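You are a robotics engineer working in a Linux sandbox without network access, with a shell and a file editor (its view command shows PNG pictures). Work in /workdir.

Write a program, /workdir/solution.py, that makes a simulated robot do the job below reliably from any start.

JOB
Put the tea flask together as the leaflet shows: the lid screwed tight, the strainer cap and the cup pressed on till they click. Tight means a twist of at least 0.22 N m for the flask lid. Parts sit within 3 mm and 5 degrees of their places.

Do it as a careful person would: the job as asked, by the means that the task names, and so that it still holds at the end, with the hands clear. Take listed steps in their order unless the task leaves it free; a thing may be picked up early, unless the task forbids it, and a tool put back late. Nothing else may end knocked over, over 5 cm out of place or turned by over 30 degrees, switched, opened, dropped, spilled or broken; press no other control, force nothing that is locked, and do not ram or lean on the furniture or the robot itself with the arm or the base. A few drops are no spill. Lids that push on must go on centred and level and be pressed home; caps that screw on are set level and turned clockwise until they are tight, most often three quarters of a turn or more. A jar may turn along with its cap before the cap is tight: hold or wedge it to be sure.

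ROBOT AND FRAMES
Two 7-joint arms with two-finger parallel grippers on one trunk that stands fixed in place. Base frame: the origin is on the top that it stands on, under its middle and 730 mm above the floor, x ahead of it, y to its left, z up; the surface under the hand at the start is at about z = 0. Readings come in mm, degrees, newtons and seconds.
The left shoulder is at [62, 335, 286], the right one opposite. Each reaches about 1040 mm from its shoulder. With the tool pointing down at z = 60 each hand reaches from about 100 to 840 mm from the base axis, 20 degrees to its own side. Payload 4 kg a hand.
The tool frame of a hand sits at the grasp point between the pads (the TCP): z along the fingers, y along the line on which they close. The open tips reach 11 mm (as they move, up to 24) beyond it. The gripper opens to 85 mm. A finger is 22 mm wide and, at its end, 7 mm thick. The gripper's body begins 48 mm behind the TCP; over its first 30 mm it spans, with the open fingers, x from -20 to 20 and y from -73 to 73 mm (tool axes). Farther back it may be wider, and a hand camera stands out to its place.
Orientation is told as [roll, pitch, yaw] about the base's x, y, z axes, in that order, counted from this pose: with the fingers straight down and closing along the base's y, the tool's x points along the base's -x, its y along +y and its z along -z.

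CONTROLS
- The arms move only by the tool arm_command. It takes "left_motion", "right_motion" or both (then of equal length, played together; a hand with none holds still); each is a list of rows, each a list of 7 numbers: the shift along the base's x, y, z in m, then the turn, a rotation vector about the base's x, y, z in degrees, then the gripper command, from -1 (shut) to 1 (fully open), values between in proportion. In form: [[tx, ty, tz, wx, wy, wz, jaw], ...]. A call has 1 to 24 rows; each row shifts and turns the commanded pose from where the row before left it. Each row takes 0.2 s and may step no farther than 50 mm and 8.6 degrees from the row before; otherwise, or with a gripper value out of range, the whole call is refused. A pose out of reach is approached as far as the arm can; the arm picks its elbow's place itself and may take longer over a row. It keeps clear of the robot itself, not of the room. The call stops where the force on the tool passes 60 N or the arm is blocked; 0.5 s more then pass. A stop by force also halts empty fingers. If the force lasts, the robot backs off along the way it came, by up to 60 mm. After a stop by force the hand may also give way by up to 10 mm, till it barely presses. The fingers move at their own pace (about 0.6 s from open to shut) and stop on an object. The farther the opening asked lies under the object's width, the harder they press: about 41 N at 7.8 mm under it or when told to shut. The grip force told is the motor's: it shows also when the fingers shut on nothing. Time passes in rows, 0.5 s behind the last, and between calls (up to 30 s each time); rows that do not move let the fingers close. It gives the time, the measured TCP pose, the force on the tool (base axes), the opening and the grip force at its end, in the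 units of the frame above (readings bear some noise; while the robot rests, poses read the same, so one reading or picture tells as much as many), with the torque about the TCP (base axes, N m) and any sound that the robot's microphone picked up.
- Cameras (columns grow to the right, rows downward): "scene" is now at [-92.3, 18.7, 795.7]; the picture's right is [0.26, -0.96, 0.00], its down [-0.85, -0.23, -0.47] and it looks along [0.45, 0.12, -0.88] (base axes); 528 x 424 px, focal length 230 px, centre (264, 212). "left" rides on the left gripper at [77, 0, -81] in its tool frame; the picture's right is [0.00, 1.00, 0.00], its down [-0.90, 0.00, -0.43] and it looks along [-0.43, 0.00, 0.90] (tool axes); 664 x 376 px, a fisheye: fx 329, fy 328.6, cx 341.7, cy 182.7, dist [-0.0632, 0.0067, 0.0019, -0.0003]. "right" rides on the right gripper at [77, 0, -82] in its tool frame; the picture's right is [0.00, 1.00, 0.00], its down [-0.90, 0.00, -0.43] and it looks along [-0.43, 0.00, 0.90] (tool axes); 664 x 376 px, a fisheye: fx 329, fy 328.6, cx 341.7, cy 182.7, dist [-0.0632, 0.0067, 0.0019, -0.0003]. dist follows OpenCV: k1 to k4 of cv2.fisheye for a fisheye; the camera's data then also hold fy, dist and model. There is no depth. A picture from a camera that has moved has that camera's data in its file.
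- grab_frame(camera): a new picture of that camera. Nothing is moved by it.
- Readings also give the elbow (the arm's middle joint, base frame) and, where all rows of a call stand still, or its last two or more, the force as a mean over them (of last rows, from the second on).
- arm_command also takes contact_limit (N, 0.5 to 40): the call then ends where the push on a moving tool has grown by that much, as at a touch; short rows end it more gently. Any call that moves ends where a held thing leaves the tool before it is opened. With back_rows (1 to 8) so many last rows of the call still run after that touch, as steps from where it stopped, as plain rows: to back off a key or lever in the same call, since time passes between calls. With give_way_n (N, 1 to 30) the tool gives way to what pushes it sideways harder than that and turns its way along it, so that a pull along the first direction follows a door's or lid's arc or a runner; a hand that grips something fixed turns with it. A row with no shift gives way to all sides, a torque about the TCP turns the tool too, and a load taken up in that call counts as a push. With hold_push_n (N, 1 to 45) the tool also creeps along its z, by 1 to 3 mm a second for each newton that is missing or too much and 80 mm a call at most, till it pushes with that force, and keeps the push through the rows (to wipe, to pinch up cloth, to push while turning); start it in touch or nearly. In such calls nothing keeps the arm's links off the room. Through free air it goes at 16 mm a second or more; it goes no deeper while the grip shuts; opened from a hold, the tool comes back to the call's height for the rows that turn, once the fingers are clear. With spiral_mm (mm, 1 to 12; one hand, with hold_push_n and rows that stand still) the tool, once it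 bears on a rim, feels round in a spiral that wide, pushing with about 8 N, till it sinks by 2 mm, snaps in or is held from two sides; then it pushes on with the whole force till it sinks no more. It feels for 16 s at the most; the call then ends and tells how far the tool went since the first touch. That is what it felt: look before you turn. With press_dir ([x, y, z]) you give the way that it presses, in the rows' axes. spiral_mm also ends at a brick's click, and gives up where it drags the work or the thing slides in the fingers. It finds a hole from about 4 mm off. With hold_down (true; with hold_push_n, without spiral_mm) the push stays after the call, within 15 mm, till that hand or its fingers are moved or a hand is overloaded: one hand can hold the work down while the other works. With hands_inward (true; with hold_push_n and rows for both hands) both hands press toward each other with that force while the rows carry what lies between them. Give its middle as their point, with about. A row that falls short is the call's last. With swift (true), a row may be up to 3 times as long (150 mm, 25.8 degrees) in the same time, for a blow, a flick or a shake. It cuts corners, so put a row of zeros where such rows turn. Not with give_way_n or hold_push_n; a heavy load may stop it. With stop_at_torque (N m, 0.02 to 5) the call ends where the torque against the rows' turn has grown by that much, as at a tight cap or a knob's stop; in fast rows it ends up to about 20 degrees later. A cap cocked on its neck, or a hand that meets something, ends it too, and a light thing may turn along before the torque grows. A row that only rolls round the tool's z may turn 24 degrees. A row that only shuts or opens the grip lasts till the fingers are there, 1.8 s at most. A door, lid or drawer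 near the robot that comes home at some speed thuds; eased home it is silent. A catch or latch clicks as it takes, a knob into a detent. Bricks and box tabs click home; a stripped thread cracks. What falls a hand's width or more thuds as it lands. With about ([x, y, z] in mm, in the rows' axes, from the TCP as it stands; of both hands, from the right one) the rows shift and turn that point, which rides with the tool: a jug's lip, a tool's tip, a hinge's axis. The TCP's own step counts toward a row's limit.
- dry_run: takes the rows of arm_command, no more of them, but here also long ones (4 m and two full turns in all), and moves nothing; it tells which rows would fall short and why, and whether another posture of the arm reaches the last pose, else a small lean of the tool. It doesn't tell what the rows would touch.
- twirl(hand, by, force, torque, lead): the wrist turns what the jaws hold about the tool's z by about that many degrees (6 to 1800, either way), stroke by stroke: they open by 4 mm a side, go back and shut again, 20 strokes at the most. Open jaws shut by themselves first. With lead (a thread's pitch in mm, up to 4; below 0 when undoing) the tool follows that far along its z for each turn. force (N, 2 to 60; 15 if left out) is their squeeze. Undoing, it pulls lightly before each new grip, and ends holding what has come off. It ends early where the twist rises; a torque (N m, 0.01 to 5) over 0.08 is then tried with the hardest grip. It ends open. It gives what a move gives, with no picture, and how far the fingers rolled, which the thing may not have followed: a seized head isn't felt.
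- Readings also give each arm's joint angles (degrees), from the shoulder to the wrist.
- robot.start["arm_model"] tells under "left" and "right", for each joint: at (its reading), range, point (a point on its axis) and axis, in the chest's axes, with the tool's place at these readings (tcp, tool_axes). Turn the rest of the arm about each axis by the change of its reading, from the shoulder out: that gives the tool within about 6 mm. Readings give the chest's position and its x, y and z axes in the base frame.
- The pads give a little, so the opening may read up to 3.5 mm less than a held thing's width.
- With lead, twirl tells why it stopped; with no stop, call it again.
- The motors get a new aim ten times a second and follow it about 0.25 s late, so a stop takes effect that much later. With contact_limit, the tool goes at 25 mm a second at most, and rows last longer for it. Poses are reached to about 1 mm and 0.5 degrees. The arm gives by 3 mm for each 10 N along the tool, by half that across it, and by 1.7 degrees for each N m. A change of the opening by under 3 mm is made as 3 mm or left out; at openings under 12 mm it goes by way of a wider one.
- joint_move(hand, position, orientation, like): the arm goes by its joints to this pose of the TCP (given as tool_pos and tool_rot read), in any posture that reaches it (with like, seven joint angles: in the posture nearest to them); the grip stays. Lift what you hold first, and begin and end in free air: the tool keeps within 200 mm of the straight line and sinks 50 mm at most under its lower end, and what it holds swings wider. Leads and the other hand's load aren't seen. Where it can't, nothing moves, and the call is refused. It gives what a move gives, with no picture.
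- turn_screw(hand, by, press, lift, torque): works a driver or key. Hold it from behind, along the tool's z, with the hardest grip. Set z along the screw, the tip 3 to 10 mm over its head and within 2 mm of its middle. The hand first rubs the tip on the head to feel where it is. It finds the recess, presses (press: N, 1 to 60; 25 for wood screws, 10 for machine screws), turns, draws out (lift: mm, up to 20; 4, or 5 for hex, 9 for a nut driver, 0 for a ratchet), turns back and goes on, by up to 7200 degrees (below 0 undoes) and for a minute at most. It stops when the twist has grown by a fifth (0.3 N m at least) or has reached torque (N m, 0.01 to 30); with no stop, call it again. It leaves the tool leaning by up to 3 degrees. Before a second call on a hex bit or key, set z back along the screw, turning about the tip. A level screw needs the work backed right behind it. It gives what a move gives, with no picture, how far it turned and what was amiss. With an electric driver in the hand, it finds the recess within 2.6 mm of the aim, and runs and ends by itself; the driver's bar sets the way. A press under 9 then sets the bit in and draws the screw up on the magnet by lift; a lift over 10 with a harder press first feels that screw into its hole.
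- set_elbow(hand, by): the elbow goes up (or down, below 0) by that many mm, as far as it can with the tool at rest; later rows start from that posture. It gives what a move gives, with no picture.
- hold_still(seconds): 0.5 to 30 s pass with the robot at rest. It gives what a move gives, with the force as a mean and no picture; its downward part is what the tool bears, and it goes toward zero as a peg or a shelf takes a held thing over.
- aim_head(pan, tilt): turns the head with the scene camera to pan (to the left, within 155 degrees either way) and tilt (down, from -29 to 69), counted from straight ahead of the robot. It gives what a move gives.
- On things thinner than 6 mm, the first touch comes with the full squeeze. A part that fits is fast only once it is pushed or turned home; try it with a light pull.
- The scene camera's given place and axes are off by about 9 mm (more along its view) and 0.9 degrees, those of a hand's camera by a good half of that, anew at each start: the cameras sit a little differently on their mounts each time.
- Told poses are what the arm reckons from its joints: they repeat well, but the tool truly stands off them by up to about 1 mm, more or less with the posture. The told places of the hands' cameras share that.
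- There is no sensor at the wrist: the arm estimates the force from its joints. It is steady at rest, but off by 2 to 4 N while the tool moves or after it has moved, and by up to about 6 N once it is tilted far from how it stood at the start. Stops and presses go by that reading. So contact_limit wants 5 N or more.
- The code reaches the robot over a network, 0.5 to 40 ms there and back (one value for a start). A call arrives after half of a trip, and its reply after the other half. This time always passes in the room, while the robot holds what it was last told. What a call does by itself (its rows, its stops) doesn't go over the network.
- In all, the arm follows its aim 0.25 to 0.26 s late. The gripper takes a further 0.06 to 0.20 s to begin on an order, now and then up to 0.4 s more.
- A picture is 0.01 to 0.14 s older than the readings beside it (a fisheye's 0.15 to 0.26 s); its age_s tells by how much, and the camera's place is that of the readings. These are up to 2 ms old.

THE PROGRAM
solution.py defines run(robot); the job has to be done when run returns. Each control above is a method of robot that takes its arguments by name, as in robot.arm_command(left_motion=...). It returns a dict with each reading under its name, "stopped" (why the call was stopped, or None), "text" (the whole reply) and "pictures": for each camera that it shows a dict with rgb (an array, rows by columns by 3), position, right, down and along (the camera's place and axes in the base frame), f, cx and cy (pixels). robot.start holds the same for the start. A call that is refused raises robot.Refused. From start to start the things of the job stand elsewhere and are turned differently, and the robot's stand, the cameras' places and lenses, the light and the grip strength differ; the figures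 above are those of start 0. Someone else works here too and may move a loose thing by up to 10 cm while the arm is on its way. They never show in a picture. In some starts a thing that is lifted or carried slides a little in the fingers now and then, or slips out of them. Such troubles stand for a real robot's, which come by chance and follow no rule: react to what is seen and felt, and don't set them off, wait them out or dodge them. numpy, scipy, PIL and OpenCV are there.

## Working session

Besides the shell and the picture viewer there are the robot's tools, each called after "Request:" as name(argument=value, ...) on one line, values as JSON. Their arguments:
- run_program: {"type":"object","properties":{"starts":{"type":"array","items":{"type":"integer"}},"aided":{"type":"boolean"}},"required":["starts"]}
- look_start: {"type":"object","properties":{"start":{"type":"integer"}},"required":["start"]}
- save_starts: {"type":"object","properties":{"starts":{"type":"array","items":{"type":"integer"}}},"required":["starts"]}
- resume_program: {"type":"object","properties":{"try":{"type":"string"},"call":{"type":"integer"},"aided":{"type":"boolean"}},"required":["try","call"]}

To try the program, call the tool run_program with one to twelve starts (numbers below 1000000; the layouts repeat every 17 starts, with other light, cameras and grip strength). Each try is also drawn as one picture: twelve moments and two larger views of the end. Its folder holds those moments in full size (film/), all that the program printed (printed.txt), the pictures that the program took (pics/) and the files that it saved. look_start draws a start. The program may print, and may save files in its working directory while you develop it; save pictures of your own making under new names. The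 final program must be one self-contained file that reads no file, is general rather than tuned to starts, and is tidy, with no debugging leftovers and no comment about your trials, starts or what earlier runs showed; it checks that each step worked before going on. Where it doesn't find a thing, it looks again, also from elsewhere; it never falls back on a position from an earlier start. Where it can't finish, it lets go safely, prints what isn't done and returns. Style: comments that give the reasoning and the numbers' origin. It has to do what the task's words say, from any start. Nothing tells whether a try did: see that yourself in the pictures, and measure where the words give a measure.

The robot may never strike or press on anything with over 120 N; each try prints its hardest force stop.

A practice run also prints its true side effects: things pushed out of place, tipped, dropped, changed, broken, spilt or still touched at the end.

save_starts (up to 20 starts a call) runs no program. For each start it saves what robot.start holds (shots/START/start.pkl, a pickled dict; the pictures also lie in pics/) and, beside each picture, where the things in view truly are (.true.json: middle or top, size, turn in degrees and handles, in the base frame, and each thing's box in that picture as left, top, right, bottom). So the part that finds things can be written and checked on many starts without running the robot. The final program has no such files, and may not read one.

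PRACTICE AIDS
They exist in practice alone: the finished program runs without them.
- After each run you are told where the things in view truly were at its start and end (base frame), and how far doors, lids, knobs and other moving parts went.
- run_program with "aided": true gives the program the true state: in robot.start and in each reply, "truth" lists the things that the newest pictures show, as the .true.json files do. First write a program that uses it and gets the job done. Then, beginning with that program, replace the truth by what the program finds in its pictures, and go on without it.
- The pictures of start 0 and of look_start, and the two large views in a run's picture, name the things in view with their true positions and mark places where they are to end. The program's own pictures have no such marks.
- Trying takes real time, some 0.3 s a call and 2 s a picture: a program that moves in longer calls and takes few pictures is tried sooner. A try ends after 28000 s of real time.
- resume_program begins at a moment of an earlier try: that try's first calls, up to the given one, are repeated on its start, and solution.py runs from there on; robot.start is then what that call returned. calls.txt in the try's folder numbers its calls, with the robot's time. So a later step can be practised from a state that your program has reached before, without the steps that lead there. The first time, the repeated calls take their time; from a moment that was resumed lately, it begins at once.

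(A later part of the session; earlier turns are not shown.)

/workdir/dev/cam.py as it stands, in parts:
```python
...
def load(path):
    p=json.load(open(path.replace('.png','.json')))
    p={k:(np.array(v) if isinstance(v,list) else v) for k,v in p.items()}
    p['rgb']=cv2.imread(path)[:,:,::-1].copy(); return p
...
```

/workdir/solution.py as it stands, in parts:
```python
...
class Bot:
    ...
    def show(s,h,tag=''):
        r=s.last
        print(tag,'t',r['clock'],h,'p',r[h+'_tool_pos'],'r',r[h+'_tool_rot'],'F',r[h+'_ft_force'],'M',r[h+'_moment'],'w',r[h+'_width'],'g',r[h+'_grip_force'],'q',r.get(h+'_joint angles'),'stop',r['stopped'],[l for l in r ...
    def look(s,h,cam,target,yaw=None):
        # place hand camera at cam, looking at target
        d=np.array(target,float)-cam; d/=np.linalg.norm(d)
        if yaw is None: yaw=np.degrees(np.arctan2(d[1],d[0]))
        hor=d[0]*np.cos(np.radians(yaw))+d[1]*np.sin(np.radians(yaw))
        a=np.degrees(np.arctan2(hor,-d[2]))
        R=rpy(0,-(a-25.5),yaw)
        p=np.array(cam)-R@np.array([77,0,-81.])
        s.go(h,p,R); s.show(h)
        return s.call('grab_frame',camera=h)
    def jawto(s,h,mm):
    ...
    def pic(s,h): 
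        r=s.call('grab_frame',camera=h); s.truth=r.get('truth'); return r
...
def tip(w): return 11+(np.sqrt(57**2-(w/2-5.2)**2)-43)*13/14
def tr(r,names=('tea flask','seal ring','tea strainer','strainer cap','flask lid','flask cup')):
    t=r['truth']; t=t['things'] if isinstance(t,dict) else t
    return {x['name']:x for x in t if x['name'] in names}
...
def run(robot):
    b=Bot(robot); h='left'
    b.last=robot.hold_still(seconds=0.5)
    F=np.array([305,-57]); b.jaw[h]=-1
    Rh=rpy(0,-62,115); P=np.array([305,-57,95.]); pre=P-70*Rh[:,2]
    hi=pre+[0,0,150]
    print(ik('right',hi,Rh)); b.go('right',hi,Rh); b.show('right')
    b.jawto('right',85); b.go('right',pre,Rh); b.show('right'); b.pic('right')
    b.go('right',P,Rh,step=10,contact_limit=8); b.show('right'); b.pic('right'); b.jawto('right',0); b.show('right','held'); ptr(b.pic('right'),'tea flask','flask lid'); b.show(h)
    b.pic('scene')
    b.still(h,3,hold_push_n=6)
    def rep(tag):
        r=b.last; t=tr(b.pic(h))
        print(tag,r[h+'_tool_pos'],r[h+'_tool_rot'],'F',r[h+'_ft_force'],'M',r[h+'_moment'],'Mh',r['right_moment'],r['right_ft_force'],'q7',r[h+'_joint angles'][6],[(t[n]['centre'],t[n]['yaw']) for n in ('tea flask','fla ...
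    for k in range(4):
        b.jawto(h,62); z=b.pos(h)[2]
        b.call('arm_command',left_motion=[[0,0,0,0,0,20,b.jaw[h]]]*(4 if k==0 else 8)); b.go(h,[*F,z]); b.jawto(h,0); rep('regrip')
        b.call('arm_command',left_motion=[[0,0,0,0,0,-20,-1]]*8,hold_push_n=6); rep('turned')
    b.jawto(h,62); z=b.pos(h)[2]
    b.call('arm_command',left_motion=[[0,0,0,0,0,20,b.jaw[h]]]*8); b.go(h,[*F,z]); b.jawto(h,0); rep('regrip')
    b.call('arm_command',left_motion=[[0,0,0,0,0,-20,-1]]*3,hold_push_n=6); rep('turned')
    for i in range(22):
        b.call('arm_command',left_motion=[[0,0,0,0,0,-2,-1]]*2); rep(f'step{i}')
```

View /tmp/m2.png

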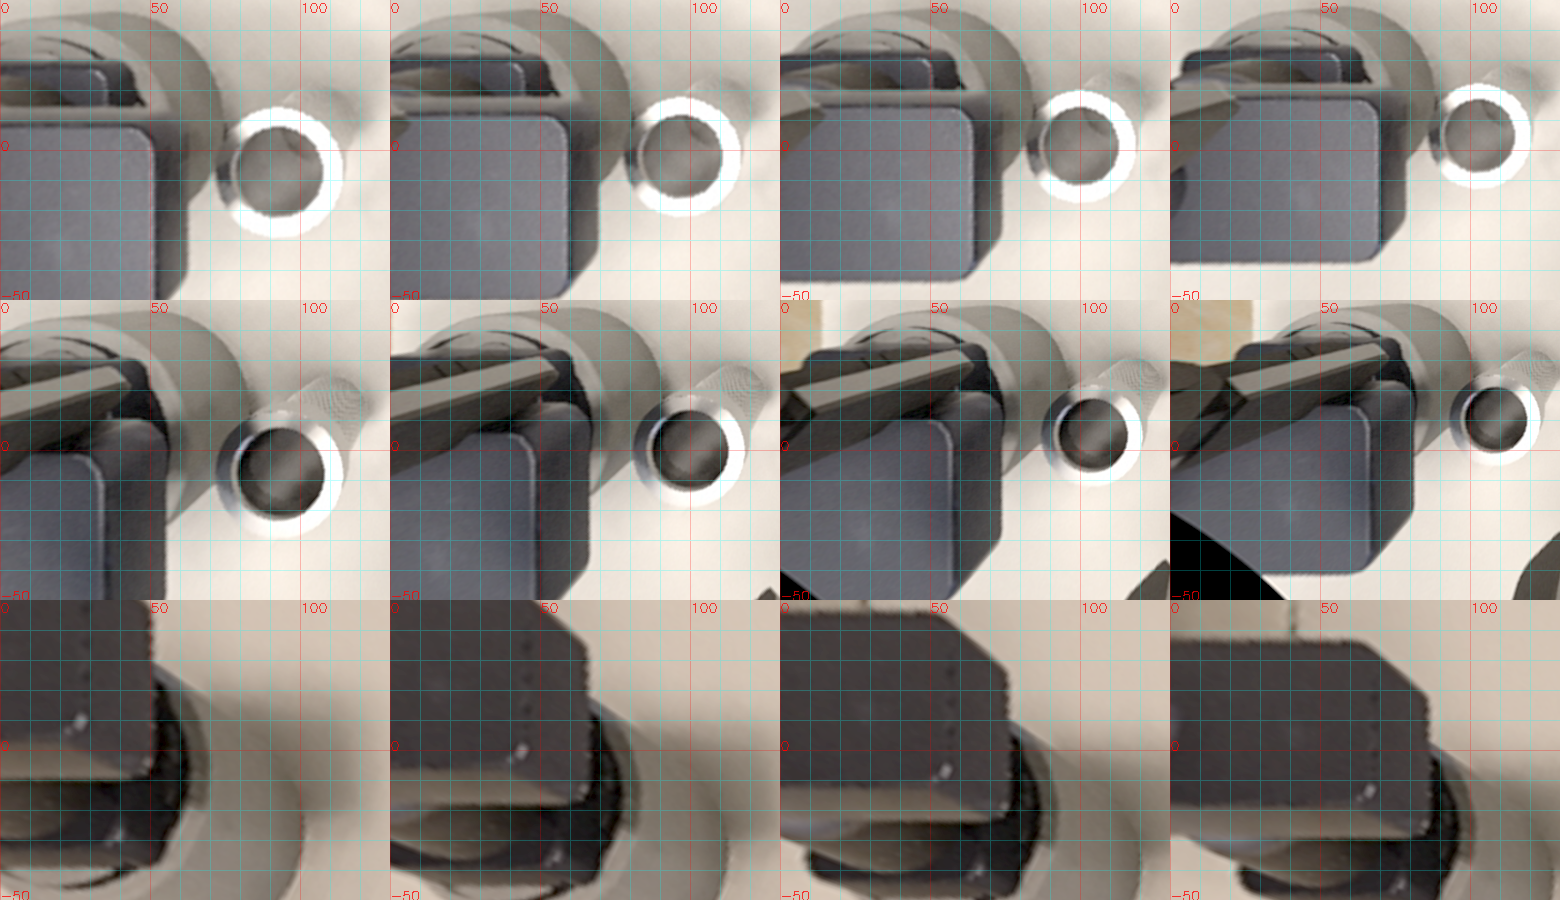

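```bash
cd /workdir; cat > dev/m1_head.py <<'E'
"""Puts the tea flask together in the leaflet's order: ring, strainer, cap, lid, cup.

Every part is a body of revolution of known size, so it is found, measured and checked by
laying its circles over the hand cameras' pictures. One hand fetches a part and lowers it on
to the flask by feel; to tighten the lid the other hand holds the flask from the side.
Lengths are in mm, angles in degrees and forces in N, all in the base frame.
"""
from collections import namedtuple
from itertools import product

import cv2
import numpy as np
from scipy import ndimage
from scipy.optimize import least_squares
from scipy.spatial import cKDTree
from scipy.spatial.transform import Rotation

UP = np.array([0.0, 0.0, 1.0])


class Trouble(Exception):
    """A step did not work; the text says what was seen or felt."""


def wrap(angle):
    return (angle + 180.0) % 360.0 - 180.0


def heading(angle):
    """The level unit vector at that angle from the base's x."""
    return np.array([np.cos(np.radians(angle)), np.sin(np.radians(angle)), 0.0])


# ------------------------------------------------------------------------------------------
# The parts
# ------------------------------------------------------------------------------------------
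# Sizes are the parts' own, measured on them; heights count from a part's foot.
#   radius, height: its outline
#   width:  what the jaws close on (the strainer's flange, the cap's knob, else the wall)
#   tips:   how high the fingertips end: 2 over the table, 1 over the flange's underside,
#           1.5 over the cap's disc, and on lid and cup low enough to lay 25 of pad on them
#   entry:  the height of its foot where it first meets the flask if it is off centre
#   seat:   the height of its foot where it rests once centred, before any press or turn
Part = namedtuple("Part", "name radius height width tips entry seat")
FLASK = Part("flask", 26.5, 148.0, 52.0, None, None, None)
RING = Part("seal ring", 27.0, 10.0, 54.0, 2.0, 148.0, 120.0)
STRAINER = Part("strainer", 21.0, 65.0, 42.0, 56.0, 148.0, 93.0)
CAP = Part("strainer cap", 19.5, 21.0, 16.0, 9.7, 158.0, 154.3)
LID = Part("lid", 25.5, 53.0, 51.2, 28.0, 158.0, 138.0)
CUP = Part("cup", 29.5, 40.0, 59.0, 14.0, 183.0, 150.0)
ORDER = (RING, STRAINER, CAP, LID, CUP)
E
cat > dev/m2_arm.py <<'E'


# ------------------------------------------------------------------------------------------
# The arms
# ------------------------------------------------------------------------------------------
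# A pose is [x, y, z, yaw, pitch]: the TCP, the turn about the vertical and the lean about the
# closing line, which so stays level. Yaw is counted on past 360 as the wrist winds up.
UPPER_ARM, FOREARM, HAND_LENGTH = 420.8, 314.4, 309.5    # from robot.start["arm_model"]
# The joints' ranges, less 5 to 15 degrees for the elbow's place, which the robot picks itself.
JOINT_LOW = np.array([-165.0, -115.0, -160.0, 14.0, -160.0, -110.0, -160.0])
JOINT_HIGH = np.array([165.0, 115.0, 160.0, 140.0, 160.0, 110.0, 160.0])
FINGERS_DOWN = np.diag([-1.0, 1.0, -1.0])


def tool_axes(poses):
    """The tool's x, y and z as columns, for one pose or many."""
    return Rotation.from_euler("ZY", poses[..., 3:5], degrees=True).as_matrix() @ FINGERS_DOWN


def tip_reach(opening):
    """How far the tips stand beyond the TCP: they swing on 57 mm links from 11 to 24."""
    return 11.0 + 0.93 * (np.sqrt(57.0 ** 2 - (opening / 2 - 5.2) ** 2) - 43.0)


def hand_balls(opening):
    """The hand as balls [x, y, z, radius] in tool axes, measured with the other hand's camera."""
    half, tip, knuckle = opening / 2, tip_reach(opening), 47.0 + 0.15 * opening
    finger = [(5, half + 6, tip - 7, 7), (5, half + 7, tip - 21, 8), (7, half + 19, tip - 47, 14),
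              (6, knuckle, -55, 14), (6, knuckle, -78, 14)]
    balls = [(i * x, j * y, z, r) for x, y, z, r in finger for i in (-1, 1) for j in (-1, 1)]
    balls += [(0, -16, -72, 25), (0, 16, -72, 25), (-44, 0, -102, 28),    # palm, box at the back
              (82, 0, -98, 24), (52, 0, -114, 15), (58, -26, -160, 27), (58, 26, -160, 27)]  # cameras
    balls += [(0, 0, z, 43) for z in range(-115, -320, -40)]              # wrist
    return np.array(balls, float)


def between(start, end, step, turn):
    """Poses from just after start to end, at most step mm and turn degrees apart."""
    change = end - start
    count = max(np.linalg.norm(change[:3]) / step, np.linalg.norm(change[3:]) / turn, 1.0)
    return np.linspace(start, end, int(np.ceil(count)) + 1)[1:]


class Arm:
    """One arm: its readings, its commanded pose, and what it could reach."""

    def __init__(self, link, side):
        self.link, self.side = link, side
        self.sign = 1.0 if side == "left" else -1.0
        self.shoulder = np.array([60.0, 330.0 * self.sign, 286.0])
        self.opening = self.reading("width")
        self.load = None
        self.adopt_measured_pose()

    def reading(self, name):
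        return np.array(self.link.reply[f"{self.side}_{name}"], float)

    def measured(self):
        turn = Rotation.from_euler("xyz", self.reading("tool_rot"), degrees=True).as_matrix()
        return self.reading("tool_pos"), turn @ FINGERS_DOWN

    def adopt_measured_pose(self):
        """After a stop the robot goes on from where the tool is, so this account does too."""
        position, self.axes = self.measured()
        _, pitch, yaw = self.reading("tool_rot")
        wound = self.easy_yaw(position) - self.sign * self.reading("joint angles")[6]
        self.pose = np.array([*position, wound + wrap(yaw - wound), pitch])

    def easy_yaw(self, point):
        """The yaw that leaves the last joint in mid range: the camera on the far side."""
        return 180.0 + np.degrees(np.arctan2(point[1] - self.shoulder[1], point[0] - self.shoulder[0]))

    def posture(self, poses):
        """Elbows, wrists and reachability for these poses, with the elbow at its highest."""
        def unit(vectors):
            return vectors / (np.linalg.norm(vectors, axis=-1, keepdims=True) + 1e-9)

        axes = tool_axes(poses)
        wrist = poses[:, :3] - HAND_LENGTH * axes[:, :, 2]
        span = np.linalg.norm(wrist - self.shoulder, axis=1, keepdims=True)
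        along = (wrist - self.shoulder) / span
        hinge = unit(np.cross(UP, along))
        ahead = (UPPER_ARM ** 2 - FOREARM ** 2 + span ** 2) / (2 * span)
        rise = np.sqrt(np.maximum(UPPER_ARM ** 2 - ahead ** 2, 0.0))
        elbow = self.shoulder + ahead * along + rise * np.cross(along, hinge)
        upper, fore = unit(elbow - self.shoulder), unit(wrist - elbow)
        # The three wrist joints are the z-y-z angles from the forearm to the tool.
        turn = np.stack([np.cross(hinge, fore), hinge, fore], axis=1) @ (axes * [-1, -1, 1])
        bearing = np.arctan2(along[:, 1], along[:, 0])
        joints = np.degrees(np.stack([
            -self.sign * bearing, np.arccos(upper[:, 2]), 0 * bearing,
            np.arccos(np.clip(np.sum(upper * fore, axis=1), -1, 1)),
            self.sign * np.arctan2(turn[:, 1, 2], turn[:, 0, 2]), np.arccos(np.clip(turn[:, 2, 2], -1, 1)),
            self.sign * np.arctan2(turn[:, 2, 1], -turn[:, 2, 0])], axis=1))
        winding = poses[:, 3] - np.degrees(bearing) - 180.0
        reachable = np.all((joints > JOINT_LOW) & (joints < JOINT_HIGH), axis=1)
        return elbow, wrist, reachable & (np.abs(winding) < 170.0)

    def balls(self, poses, opening):
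        """Hand, load and links at these poses: centres (poses x balls x 3) and radii."""
        hand = hand_balls(opening)
        if self.load is not None:
            hand = np.vstack([hand, self.load.balls()])
        centres = poses[:, None, :3] + hand[:, :3] @ tool_axes(poses).transpose(0, 2, 1)
        elbow, wrist, _ = self.posture(poses)
        links = [wrist + share * (elbow - wrist) for share in np.linspace(0.2, 1, 5)]
        links += [elbow + share * (self.shoulder - elbow) for share in (0.2, 0.4, 0.6)]
        return (np.concatenate([centres, np.stack(links, axis=1)], axis=1),
                np.append(hand[:, 3], [50.0] * len(links)))

    def rows(self, poses):
        rows, position, axes = [], self.pose[:3], self.axes
        jaw = float(np.clip(self.opening / 42.5 - 1.0, -1.0, 1.0))
        for pose, turned in zip(poses, tool_axes(poses)):
            turn = Rotation.from_matrix(turned @ axes.T).as_rotvec(degrees=True)
            rows.append([*((pose[:3] - position) / 1000.0).tolist(), *turn.tolist(), jaw])
            position, axes = pose[:3], turned
        return rows

    def follow(self, poses, **options):
        """Runs through the poses; returns why it stopped early, or None."""
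        for first in range(0, len(poses), 24):
            batch = poses[first:first + 24]
            reply = self.link.call("arm_command", **{f"{self.side}_motion": self.rows(batch)}, **options)
            self.pose, self.axes = batch[-1].copy(), tool_axes(batch[-1])
            if reply["stopped"]:
                self.adopt_measured_pose()
                return reply["stopped"]
        return None

    def move(self, *stations, step=45.0, turn=8.0):
        """Goes through free air along straight legs, and checks that it has arrived."""
        legs = zip((self.pose, *stations), stations)
        stopped = self.follow(np.vstack([between(start, end, step, turn) for start, end in legs]))
        for _ in range(2):
            position, axes = self.measured()
            miss = np.linalg.norm(position - stations[-1][:3])
            skew = np.degrees(Rotation.from_matrix(axes @ tool_axes(stations[-1]).T).magnitude())
            if miss < 2.5 and skew < 1.5:     # poses are reached to about 1 mm and 0.5 degrees
                return
            self.adopt_measured_pose()
            if stopped or miss > 20.0:
                break
            stopped = self.follow(between(self.pose, stations[-1], step, turn))
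        raise Trouble(f"the {self.side} hand stayed {miss:.0f} mm short of a pose ({stopped})")

    def shifted(self, by, yaw=0.0):
        return self.pose + np.array([*by, yaw, 0.0])

    def grip(self, opening):
        self.opening = opening
        self.follow(self.pose[None])
        return float(self.reading("width"))

    def feel(self, end, limit=6.0):
        """Goes slowly towards end and tells whether something was touched on the way."""
        aim = end.copy()
        touched = self.follow(between(self.pose, end, 5.0, 2.0), contact_limit=limit) is not None
        if touched and np.allclose(aim[:2], self.pose[:2], atol=2.0):
            self.pose[[0, 1, 3, 4]], self.axes = aim[[0, 1, 3, 4]], tool_axes(aim)  # still on its line
        return touched


class Link:
    """The robot's controls, keeping the latest readings."""

    def __init__(self, robot):
        self.robot, self.reply = robot, robot.start

    def call(self, control, **arguments):
        try:
            reply = getattr(self.robot, control)(**arguments)
        except self.robot.Refused as refusal:
            raise Trouble(f"{control} was refused: {refusal}") from None
        if "left_tool_pos" in reply:
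            self.reply = reply
        return reply

    def heard(self, *sounds):
        lines = [line for line in self.reply["text"].splitlines() if line.startswith("heard")]
        return any(sound in line for sound in sounds for line in lines)


class Load:
    """A part in the jaws: its foot's middle and its axis, in tool axes."""

    def __init__(self, part, foot, axis):
        self.part, self.foot, self.axis = part, foot, axis

    def balls(self):
        heights = np.linspace(0.0, self.part.height, 3)
        return np.array([[*(self.foot + height * self.axis), self.part.radius] for height in heights])

    def upright_pose(self, foot, yaw):
        """The pose that stands the part upright with its foot at that point."""
        pose = np.array([0.0, 0.0, 0.0, yaw, np.degrees(np.arctan2(self.axis[0], -self.axis[2]))])
        pose[:3] = foot - tool_axes(pose) @ self.foot
        return pose
E
python3 - <<'E'
exec(open('/workdir/dev/m1_head.py').read()+open('/workdir/dev/m2_arm.py').read())
# check upright_pose sign and posture
pose=np.array([0,0,0,40.,15]); R=tool_axes(pose); L=Load(RING,np.zeros(3),R.T@UP); print(L.upright_pose(np.zeros(3),10))
import pickle
class Rb: start=pickle.load(open('/workdir/shots/1/start.pkl','rb'))
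for s in ('left','right'):
    a=Arm(Link(Rb),s); print(a.pose,a.reading('joint angles'),a.posture(a.pose[None]),a.reading('elbow'))
a=Arm(Link(Rb),'right'); print(a.posture(np.array([[400,-170,400,90,-62.],[306,-59,100,115,-62]])))
E
```

```text
[ 0.  0.  0. 10. 15.]
[543.2  17.9 332.5   0.    0. ] [ 26.6  39.5 -15.8  46.2  10.   95.3 142. ] (array([[280.05300533, 187.8672538 , 615.31382792]]), array([[543.2,  17.9, 642. ]]), array([ True])) [299.9 216.1 612.1]
[ 4.065e+02 -4.775e+02  3.097e+02 -1.000e-01  0.000e+00] [  12.4   11.4   43.8   96.1   -8.2   75.8 -147.2] (array([[ 127.04447771, -358.53985703,  700.44318596]]), array([[ 406.5, -477.5,  619.2]]), array([ True])) [ 146.9 -318.   697.1]
(array([[ 139.46194351, -356.47304563,  698.38042775],
       [ 381.17078937, -309.27106032,  557.09458668]]), array([[ 400.        , -443.27227999,  545.30144868],
       [ 421.48985595, -306.66879534,  245.30144868]]), array([ True,  True]))
```

```bash
cd /workdir; cat > dev/m4_room.py <<'E'


# ------------------------------------------------------------------------------------------
# Keeping clear
# ------------------------------------------------------------------------------------------
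# What stands on the table as part of the robot, measured in the hand cameras' pictures.
ROBOT_POSTS = [(0, 0, 48, 36), (0, 0, 40, 90), (60, 330, 50, 340), (60, -330, 50, 340)]  # x y r top
PLATE_MIDDLE, PLATE_HALF = np.array([-13.0, 0.0, 98.0]), np.array([87.0, 27.0, 10.0])
POLE = np.linspace([0.0, 0.0, 108.0], [-160.0, 0.0, 750.0], 34)    # the head's pole, radius 20
CRUISE = 250.0      # at this TCP height every carried part clears the flask's top by over 15
AMPLE = 25.0        # more clearance than this earns a pose or a route nothing


def plate_distance(points):
    return np.linalg.norm(np.maximum(np.abs(points - PLATE_MIDDLE) - PLATE_HALF, 0.0), axis=-1)


class Room:
    """What the hands have to keep clear of, and routes that do so."""

    def __init__(self, arms):
        self.arms = arms
        self.places = {}             # part -> the middle of its foot, while it stands on the table
        self.flask_top = FLASK.height
        self.clutter = None          # points on everything else that the pictures show

    def other(self, arm):
        return self.arms[1] if arm is self.arms[0] else self.arms[0]

    def clearance(self, arm, poses, opening=None, but=None, other_at=None):
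        """The least gap at each pose; minus infinity where the arm cannot reach.

        The part named by but is left out. The other arm counts only if other_at gives its poses.
        """
        centres, radii = arm.balls(poses, arm.opening if opening is None else opening)
        posts = list(ROBOT_POSTS)
        for part, foot in self.places.items():
            if part is not but:
                posts.append((*foot[:2], max(part.radius, 29.5 * (part is FLASK)),
                              self.flask_top if part is FLASK else part.height))
        posts = np.array(posts, float)
        aside = np.linalg.norm(centres[..., None, :2] - posts[:, :2], axis=-1) - posts[:, 2]
        above = centres[..., None, 2] - posts[:, 3]
        gaps = [np.where(above > 0, np.hypot(np.maximum(aside, 0.0), above), aside).min(axis=-1),
                plate_distance(centres), cKDTree(POLE).query(centres)[0] - 20.0]
        if self.clutter is not None:
            gaps.append(self.clutter.query(centres, distance_upper_bound=100.0)[0])
        if other_at is not None:
            others, sizes = self.other(arm).balls(other_at, 85.0)
            others, sizes = others.reshape(-1, 3), np.tile(sizes, len(other_at))
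            for size in np.unique(sizes):
                gaps.append(cKDTree(others[sizes == size]).query(centres)[0] - size)
        gap = (np.min(gaps, axis=0) - radii).min(axis=1)
        return np.where(arm.posture(poses)[2], gap, -np.inf)

    def route(self, arm, goal):
        """Stations to the goal and their clearance: the simplest way that is clear enough."""
        start, other_at = arm.pose, self.other(arm).pose[None]
        ways = [[goal]] if min(start[2], goal[2]) >= 140.0 else []
        # Mast and shoulders stand at the back, so a detour leads forward, or else upward.
        for height, forward in product((CRUISE, 330.0, 420.0), (0.0, 110.0, 220.0)):
            rise, sink = start.copy(), goal.copy()
            rise[2], sink[2] = max(start[2], height), max(goal[2], height)
            ways.append([rise, (rise + sink) / 2 + [forward, 0, 0, 0, 0], sink, goal])
        ends = self.clearance(arm, np.array([start, goal]), other_at=other_at)
        wanted = min(AMPLE, *ends[np.isfinite(ends)] - 1.0) if np.isfinite(ends).any() else AMPLE
        best, best_gap = None, -np.inf
        for way in ways:
            poses = np.vstack([between(a, b, 20.0, 8.0) for a, b in zip([start, *way], way)])
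            gaps = self.clearance(arm, poses, other_at=other_at)
            gap = gaps[np.argmax(np.isfinite(gaps)):].min()    # it may begin outside the margins
            if gap > best_gap:
                best, best_gap = way, gap
            if gap >= wanted:
                break
        return best, best_gap

    def travel(self, arm, goal):
        way, gap = self.route(arm, goal)
        if way is None:
            raise Trouble(f"the {arm.side} hand has no way to {np.round(goal[:3])}")
        arm.move(*way)

    def park(self, arm, clear_of=None):
        """Takes the hand up and back on its own side, clear of these poses of the other."""
        spots = [(300.0, 300.0, 500.0), (200.0, 330.0, 560.0), (170.0, 560.0, 520.0)]
        poses = np.array([[x, y * arm.sign, z, arm.easy_yaw((x, y * arm.sign)), 0.0] for x, y, z in spots])
        gaps = self.clearance(arm, poses, other_at=clear_of)
        goal = poses[np.argmax(np.minimum(gaps, 40.0))]
        if np.abs(goal - arm.pose).max() > 5.0:
            self.travel(arm, goal)


def aimed_poses(arm, point, back, pitches=(0.0,)):
    """Poses all round the wrist's range whose tool axis meets the point, back mm beyond the TCP."""
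    poses = np.array([[0.0, 0.0, 0.0, arm.easy_yaw(point) + twist, pitch]
                      for pitch in pitches for twist in range(-150, 151, 10)])
    poses[:, :3] = point - back * tool_axes(poses)[:, :, 2]
    return poses


def backed(poses, by):
    """The same poses drawn back along the tool's axis."""
    moved = np.array(poses, float)
    moved[..., :3] -= by * tool_axes(moved)[..., 2]
    return moved
E
cat > dev/aided_job.py <<'E'


import json
NAMES={'tea flask':FLASK,'seal ring':RING,'tea strainer':STRAINER,'strainer cap':CAP,'flask lid':LID,'flask cup':CUP}
LEANS=(0.0,-9.0,9.0,-17.0,17.0,-25.0,25.0)
class Job:
    def __init__(self, robot):
        self.link=Link(robot); self.arms=[Arm(self.link,s) for s in ('left','right')]
        self.room=Room(self.arms); self.truth={}; self.junk={}; self.log=[]; self.done=[]
        self.absorb(robot.start)
    def absorb(self, r):
        for t in r['truth']:
            if t['name'] in NAMES:
                part=NAMES[t['name']]
                old=self.truth.get(part)
                if old and part not in self.done and not any(a.load and a.load.part is part for a in self.arms) and np.abs(np.array(old['centre'])-t['centre']).max()>6:
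                    print('  MOVED',part.name,old['centre'],'->',t['centre'],'tilt',t['tilt'],'t',self.link.reply['clock'])
                self.truth[part]=t
                if part is FLASK or (t['centre'][2]<60 and part not in self.done and not any(a.load and a.load.part is part for a in self.arms)): self.room.places[part]=np.array([*t['centre'][:2],0.])
            else: self.junk[(t['name'],round(t['centre'][0]/40),round(t['centre'][1]/40))]=t
        pts=[]
        for t in self.junk.values():
            c=np.array(t['centre']); sx,sy,sz=t['size']; u=heading(t['yaw']); v=heading(t['yaw']+90)
            if 'leaflet' in t['name']:
                for a in np.arange(-210,211,10):
                    for s in np.linspace(0,1,30): pts.append([*(c+a*u+(s-.5)*sy*v)[:2],s*sz])
            else:
                for a in range(0,360,15):
                    for z in np.arange(t['foot_top_z'][1],0,-10): pts.append([*(c+sx/2*heading(a))[:2],z])
        if pts: self.room.clutter=cKDTree(np.array(pts))
    def snap(self, arm, tag, part=None):
        r=self.link.call('grab_frame',camera=arm.side); self.absorb(r)
        p,R=arm.measured(); pic=r['pictures'][arm.side]
        n=len(self.log); cv2.imwrite(f'v{n:03d}.png',pic['rgb'][:,:,::-1])
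        self.log.append(dict(n=n,tag=tag,part=part and part.name,side=arm.side,tcp=p.tolist(),axes=R.tolist(),width=float(arm.reading('width')),load=arm.load and arm.load.part.name,done=[d.name for d in self.done],
            cam={k:(v.tolist() if isinstance(v,np.ndarray) else v) for k,v in pic.items() if k!='rgb'},truth=r['truth'],clock=self.link.reply['clock'],elbow=arm.reading('elbow').tolist(),q=arm.reading('joint angles').tolist()))
        json.dump(self.log,open('views.json','w'))
        if arm.load:
            t=self.truth[arm.load.part]; c=R.T@(np.array(t['centre'])-p); e=arm.load.foot+arm.load.axis*arm.load.part.height/2
            if np.linalg.norm(c-e)>1.6 or t['tilt']>1: print('  SLID',tag,arm.load.part.name,np.round(c-e,1),'tilt',t['tilt'],t['centre'],'w',arm.reading('width'),'t',self.link.reply['clock'])
    def best(self, arm, poses, near=None, but=None, opening=None):
        gap=self.room.clearance(arm,poses,opening,but)
        near=arm.pose[3] if near is None else near
        score=np.minimum(gap,AMPLE)-0.5*np.abs(poses[:,4])-0.05*np.abs(poses[:,3]-near)
        if not np.isfinite(score.max()): raise Trouble('no pose')
        return poses[np.argmax(score)]
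    def look(self, arm, point, z, yaw, tag, part=None):
        pose=self.best(arm,aimed_poses(arm,np.array([*point[:2],z-120.]),120.,LEANS),yaw)
        self.room.travel(arm,pose); self.snap(arm,tag,part)
    def survey(self):
        L,R=self.arms
        for a in self.arms: self.snap(a,'start')
        self.room.park(L)
        for p in ([340,-170,400,350,0],[440,-150,400,190,0]):
            self.room.travel(R,np.array(p,float)); self.snap(R,'survey')
        self.room.park(R)
        for p in ([380,100,400,180,0],[280,250,400,90,0]):
            self.room.travel(L,np.array(p,float)); self.snap(L,'survey')
        c=np.mean([self.room.places[p] for p in (RING,CUP) if p in self.room.places],axis=0)
        arm=L if c[1]>0 else R
        self.room.park(self.room.other(arm))
        for tw in (-120,0,120): self.look(arm,c,340,arm.easy_yaw(c)+tw,'zone')
    def grasps(self, arm, part):
        foot=self.room.places[part]; opening=min(85,part.width+20)
        poses=aimed_poses(arm,foot+(part.tips+4)*UP,tip_reach(part.width)-4,LEANS)
        poses[:,2]+=11*np.abs(np.sin(np.radians(poses[:,4])))
        gap=np.min([self.room.clearance(arm,backed(poses,b),opening,part) for b in (0,30,60)],axis=0)
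        lifted=poses.copy(); lifted[:,2]=CRUISE
        gap=np.where(arm.posture(lifted)[2],gap,-np.inf)
        score=np.minimum(gap,18)-0.4*np.abs(poses[:,4])-0.015*np.abs(poses[:,3]-arm.easy_yaw(foot))-0.004*np.linalg.norm(foot-arm.shoulder)
        for pitch in LEANS:
            sel=poses[:,4]==pitch; R=tool_axes(poses[sel][0])
            load=Load(part,R.T@(foot-poses[sel][0][:3]),R.T@UP)
            g=self.placings(arm,load)[1].max()
            score[sel]+=min(g,18)-18
        k=np.argmax(score); return poses[k],score[k],gap[k]
    def placings(self, arm, load):
        f=self.room.places[FLASK]
        poses=np.array([load.upright_pose(f+load.part.seat*UP,arm.easy_yaw(f)+t) for t in range(-150,151,10)])
        hi=poses.copy(); hi[:,2]=CRUISE
        return poses,np.minimum(self.room.clearance(arm,poses,None,FLASK),self.room.clearance(arm,hi,None,FLASK))
    def fetch(self, part):
        plans=[self.grasps(a,part) for a in self.arms]
        k=int(np.argmax([p[1] for p in plans])); arm=self.arms[k]; pose=plans[k][0]
        foot=self.room.places[part]
        key=np.array([pose,[*foot[:2],CRUISE,*pose[3:]],[*self.room.places[FLASK][:2],CRUISE,arm.easy_yaw(self.room.places[FLASK]),0]])
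        self.room.park(self.room.other(arm),key)
        easy=arm.easy_yaw(foot); s=1 if pose[3]>easy else -1
        arm.grip(85)
        self.look(arm,foot,260,pose[3]-s*170,'far',part)
        self.look(arm,self.room.places[part],170,pose[3]-s*85,'mid',part)
        for _ in range(3):
            pose,score,gap=self.grasps(arm,part); foot=self.room.places[part]
            self.room.travel(arm,backed(pose,max(55,part.height-part.tips+25))); self.snap(arm,'near',part)
            if np.linalg.norm(foot-self.room.places[part])<4: break
        print(part.name,arm.side,'grasp',np.round(pose),'gap',round(gap))
        arm.grip(min(85,part.width+20))
        arm.move(backed(pose,25)); t=arm.feel(pose,8)
        w=arm.grip(0); p,R=arm.measured()
        if t or abs(w-part.width)>1.5: print('  GRIP touched',t,'width',w); 
        if abs(w-part.width)>3: 
            arm.grip(min(85,part.width+20)); arm.move(backed(arm.pose,80)); raise Trouble('missed')
        off=R.T@(foot-p); off[1]=0
        arm.load=Load(part,off,R.T@UP); del self.room.places[part]
        self.snap(arm,'gripped',part)
        up=arm.shifted([0,0,8]); st=[up]
        d=plate_distance(np.array([*foot[:2],98.]))-part.radius
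        if d<14:
            away=foot-np.clip(foot,PLATE_MIDDLE-PLATE_HALF,PLATE_MIDDLE+PLATE_HALF); away[2]=0
            st.append(up+[*(away/np.linalg.norm(away)*(14-d)),0,0])
        arm.move(*st,st[-1]+[0,0,60,0,0],step=20); self.snap(arm,'lifted',part)
        return arm
    def lost(self, arm):
        if float(arm.reading('width'))<arm.load.part.width-4:
            part=arm.load.part; arm.load=None
            for _ in range(2): self.link.call('hold_still',seconds=1); self.snap(arm,'dropped',part)
            print('  DROPPED',part.name,self.truth[part]); raise Trouble('dropped')
    def place(self, arm):
        part=arm.load.part
        for _ in range(3):
            poses,gap=self.placings(arm,arm.load); f=self.room.places[FLASK]
            pose=poses[np.argmax(np.minimum(gap,AMPLE)-0.02*np.abs(poses[:,3]-arm.easy_yaw(f)))]
            for dy in (80,0):
                v=pose+[0,0,0,dy,0]; v[2]=CRUISE+10; v[:2]=(f+55*heading(v[3]))[:2]
                if np.isfinite(self.room.clearance(arm,v[None])[0]): self.room.travel(arm,v); self.snap(arm,'carry',part); self.lost(arm)
            if np.linalg.norm(f-self.room.places[FLASK])<4: break
        f=self.room.places[FLASK]
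        for k in range(8):
            p,R=arm.measured(); c=R.T@(np.array(self.truth[part]['centre'])-p)-arm.load.axis*part.height/2
            if np.linalg.norm(c-arm.load.foot)>1.5: arm.load.foot=c
            j=np.zeros(3) if k==0 else 1.5*heading(k*137)
            hov=arm.load.upright_pose(f+j+(max(part.entry,self.room.flask_top if part is LID else 0)+8)*UP,pose[3]); top=hov.copy(); top[2]=max(hov[2],min(arm.pose[2],CRUISE))
            arm.move(top,hov,step=25); 
            if k==0: self.snap(arm,'hover',part); self.lost(arm)
            t=arm.feel(arm.load.upright_pose(f+j+(part.seat-8)*UP,pose[3]))
            p,R=arm.measured(); z=(p+R@arm.load.foot)[2]; self.snap(arm,'down',part)
            print('  down',t,round(z,1),'true',self.truth[part]['foot_top_z'],self.truth[part]['centre'],self.truth[FLASK]['centre'])
            self.lost(arm)
            if z<part.seat+2.5 or part is CUP: break
        arm.grip(min(85,part.width+14)); arm.load=None; self.done.append(part)
        self.room.flask_top=max(self.room.flask_top,z+part.height)
        arm.move(backed(arm.pose,50)); self.snap(arm,'released',part)
        return z+part.height
    def press(self, arm, part, top):
        f=np.array([*self.truth[part]['centre'][:2],top])
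        pose=self.best(arm,aimed_poses(arm,f,24.),None,FLASK,0.)
        arm.move(backed(arm.pose,10),backed(pose,45)); arm.grip(0); arm.move(backed(pose,8)); arm.feel(backed(pose,-6))
        z0=arm.measured()[0][2]
        for force in (12,18,24,30,36,42,45):
            arm.follow(np.repeat(arm.pose[None],4,0),hold_push_n=force); print('  push',force,arm.reading('ft_force'),np.round(arm.measured()[0]-[*f[:2],z0],1),self.link.heard('snap','click'))
            if self.link.heard('snap','click'): break
        arm.follow(between(arm.pose,backed(pose,50),20,8)); arm.adopt_measured_pose(); arm.grip(85)
        self.snap(arm,'pressed',part); print('  pressed',self.truth[part],'touch top',z0-24)
    def holds(self, arm):
        f=self.room.places[FLASK]; turner=self.room.other(arm)
        poses=np.array([[*f[:2],95.,arm.easy_yaw(f)-180+t,pitch] for t in range(0,361,10) for pitch in (-62.,-70.)])
        over=np.array([[*f[:2],z,turner.easy_yaw(f)+t,0] for z in (180,) for t in (-90,-45,0,45,90)])
        if not turner.posture(over)[2].all(): return poses[0],-np.inf
        pre=backed(poses,75); hi=pre+[0,0,150,0,0]
        gap=np.min([self.room.clearance(arm,p,85.,FLASK) for p in (poses,backed(poses,40),pre,hi)],axis=0)
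        g2=self.room.clearance(arm,poses,52.,FLASK,over)
        score=np.minimum(gap,40)+np.minimum(g2,20)-0.03*np.abs(poses[:,3]-arm.easy_yaw(f))
        k=np.argmax(score); print('  hold',arm.side,np.round(poses[k]),gap[k],g2[k],int(np.isfinite(score).sum())); return poses[k],score[k]
    def tighten(self):
        plans=[self.holds(a) for a in self.arms]; k=int(np.argmax([p[1] for p in plans])); holder=self.arms[k]; turner=self.room.other(holder); pose=plans[k][0]
        if not np.isfinite(plans[k][1]): raise Trouble('no hold')
        f=self.room.places[FLASK]
        self.room.park(turner,np.array([pose,backed(pose,75)+[0,0,200,0,0]])); holder.grip(85)
        self.room.travel(holder,backed(pose,75)); self.snap(holder,'prehold',FLASK)
        f=self.room.places[FLASK]; pose[:2]=f[:2]
        holder.move(backed(pose,45)); t=holder.feel(pose,8); w=holder.grip(0); print('  held',t,w,holder.reading('joint angles'),holder.reading('elbow')); self.snap(holder,'held',FLASK)
        e=turner.easy_yaw(f); turner.grip(70)
        self.room.travel(turner,np.array([*f[:2],CRUISE,e+90,0])); self.snap(turner,'overlid',LID)
        c=np.array(self.truth[LID]['centre'],float); z=138+LID.tips+tip_reach(51)
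        for s in range(6):
            turner.move(np.array([*c[:2],z,e+90,0]),turn=20 if s else 8,step=20); w=turner.grip(0)
            m0=(turner.reading('moment')[2],holder.reading('moment')[2])
            st=turner.follow(between(turner.pose,turner.shifted([0,0,-2.],-180),5,8),stop_at_torque=0.5)
            print('  stroke',s,w,st and st[:90],np.round(turner.measured()[0],1),round(e+90-turner.pose[3]),turner.reading('ft_force'),m0,turner.reading('moment')[2],holder.reading('moment')[2],[l for l in self.link.reply['text'].splitlines() if 'heard' in l])
            z=turner.measured()[0][2]
            turner.grip(66)
            if st: break
        turner.move(backed(turner.pose,60)); self.snap(turner,'tight',LID); print('  lid',self.truth[LID],self.truth[FLASK])
        self.room.flask_top=183.
        self.room.park(turner,np.array([pose,backed(pose,75)+[0,0,200,0,0]]))
        holder.grip(85); holder.move(backed(holder.pose,75),step=20); self.room.park(holder)
def run(robot):
    job=Job(robot); job.survey()
    for part in ORDER:
        for attempt in range(3):
            try:
                arm=job.fetch(part); top=job.place(arm); break
            except Trouble as e:
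                print('  TROUBLE',e)
                if job.truth[part]['tilt']>10: return
        else: return
        if part in (CAP,CUP): job.press(arm,part,top)
        if part is LID: job.tighten()
    f=job.room.places[FLASK]
    job.look(arm,f,290,None,'final',CUP)
    for a in job.arms: job.room.park(a)
    print('DONE',[(t['centre'],t['tilt']) for t in job.truth.values()])
E
cat dev/m1_head.py dev/m2_arm.py dev/m4_room.py dev/aided_job.py > solution.py
```

```text
(no output)
```

Request:
run_program(starts=[0], aided=true)

```text
start 0: the program ran to its end; ended at 115 s after 82 calls; force stops 0; side effects: none; picture: runs/013_start0/film.png
truly, at the start (base frame, mm): tea flask middle [215.0, -107.0, 74.0], turned -49.0 degrees; seal ring middle [206.0, 72.0, 5.0], turned -58.0 degrees; tea strainer middle [92.0, 0.0, 33.0], turned -74.0 degrees; strainer cap middle [262.0, 204.0, 11.0], turned -75.0 degrees; flask lid middle [319.0, 84.0, 27.0], turned -98.0 degrees; flask cup middle [186.0, 169.0, 20.0], turned 178.0 degrees; guest cup middle [430.0, -233.0, 36.0], turned -86.0 degrees; guest cup middle [428.0, -330.0, 36.0], turned 51.0 degrees; tall guest glass middle [342.0, -233.0, 50.0], turned 99.0 degrees; dimpled guest glass middle [345.0, -330.0, 28.0], turned 50.0 degrees; flask leaflet middle [512.0, 113.0, 133.0], turned -94.0 degrees; dimpled guest glass middle [260.0, -238.0, 28.0], turned 37.0 degrees; guest cup middle [261.0, -325.0, 36.0], turned -50.0 degrees; guest cup middle [174.0, -233.0, 36.0], turned 111.0 degrees; dimpled guest glass middle [175.0, -329.0, 28.0], turned 99.0 degrees; guest set leaflet middle [557.0, -635.0, 160.0], turned -90.0 degrees
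truly, at the end (base frame, mm): tea flask middle [215.0, -107.0, 74.0], turned -49.0 degrees; seal ring middle [216.0, -108.0, 125.0], turned -68.0 degrees; tea strainer middle [216.0, -107.0, 126.0], turned -20.0 degrees; strainer cap middle [262.0, 204.0, 11.0], turned -75.0 degrees; flask lid middle [319.0, 84.0, 27.0], turned -98.0 degrees; flask cup middle [186.0, 169.0, 20.0], turned 178.0 degrees; flask leaflet middle [512.0, 113.0, 133.0], turned -94.0 degrees
seal ring left grasp [206.  72.  22. 120.   0.] gap 22
  down True 119.8 true [120.0, 130.0] [216.0, -108.0, 125.0] [215.0, -107.0, 74.0]
strainer right grasp [ 92.   0.  78. 184.   0.] gap 7
  SLID carry strainer [ 1.4  0.6 -1.5] tilt 0 [254.0, -144.0, 217.0] w 40.4 t 89.1
  SLID carry strainer [ 1.3 -0.7 -1.1] tilt 0 [184.0, -150.0, 216.0] w 40.4 t 92.5
  down True 93.0 true [93.0, 158.0] [216.0, -107.0, 126.0] [215.0, -107.0, 74.0]
  TROUBLE the right hand stayed 16 mm short of a pose (None)
  TROUBLE the right hand stayed 16 mm short of a pose (None)
  TROUBLE the right hand stayed 16 mm short of a pose (None)
```

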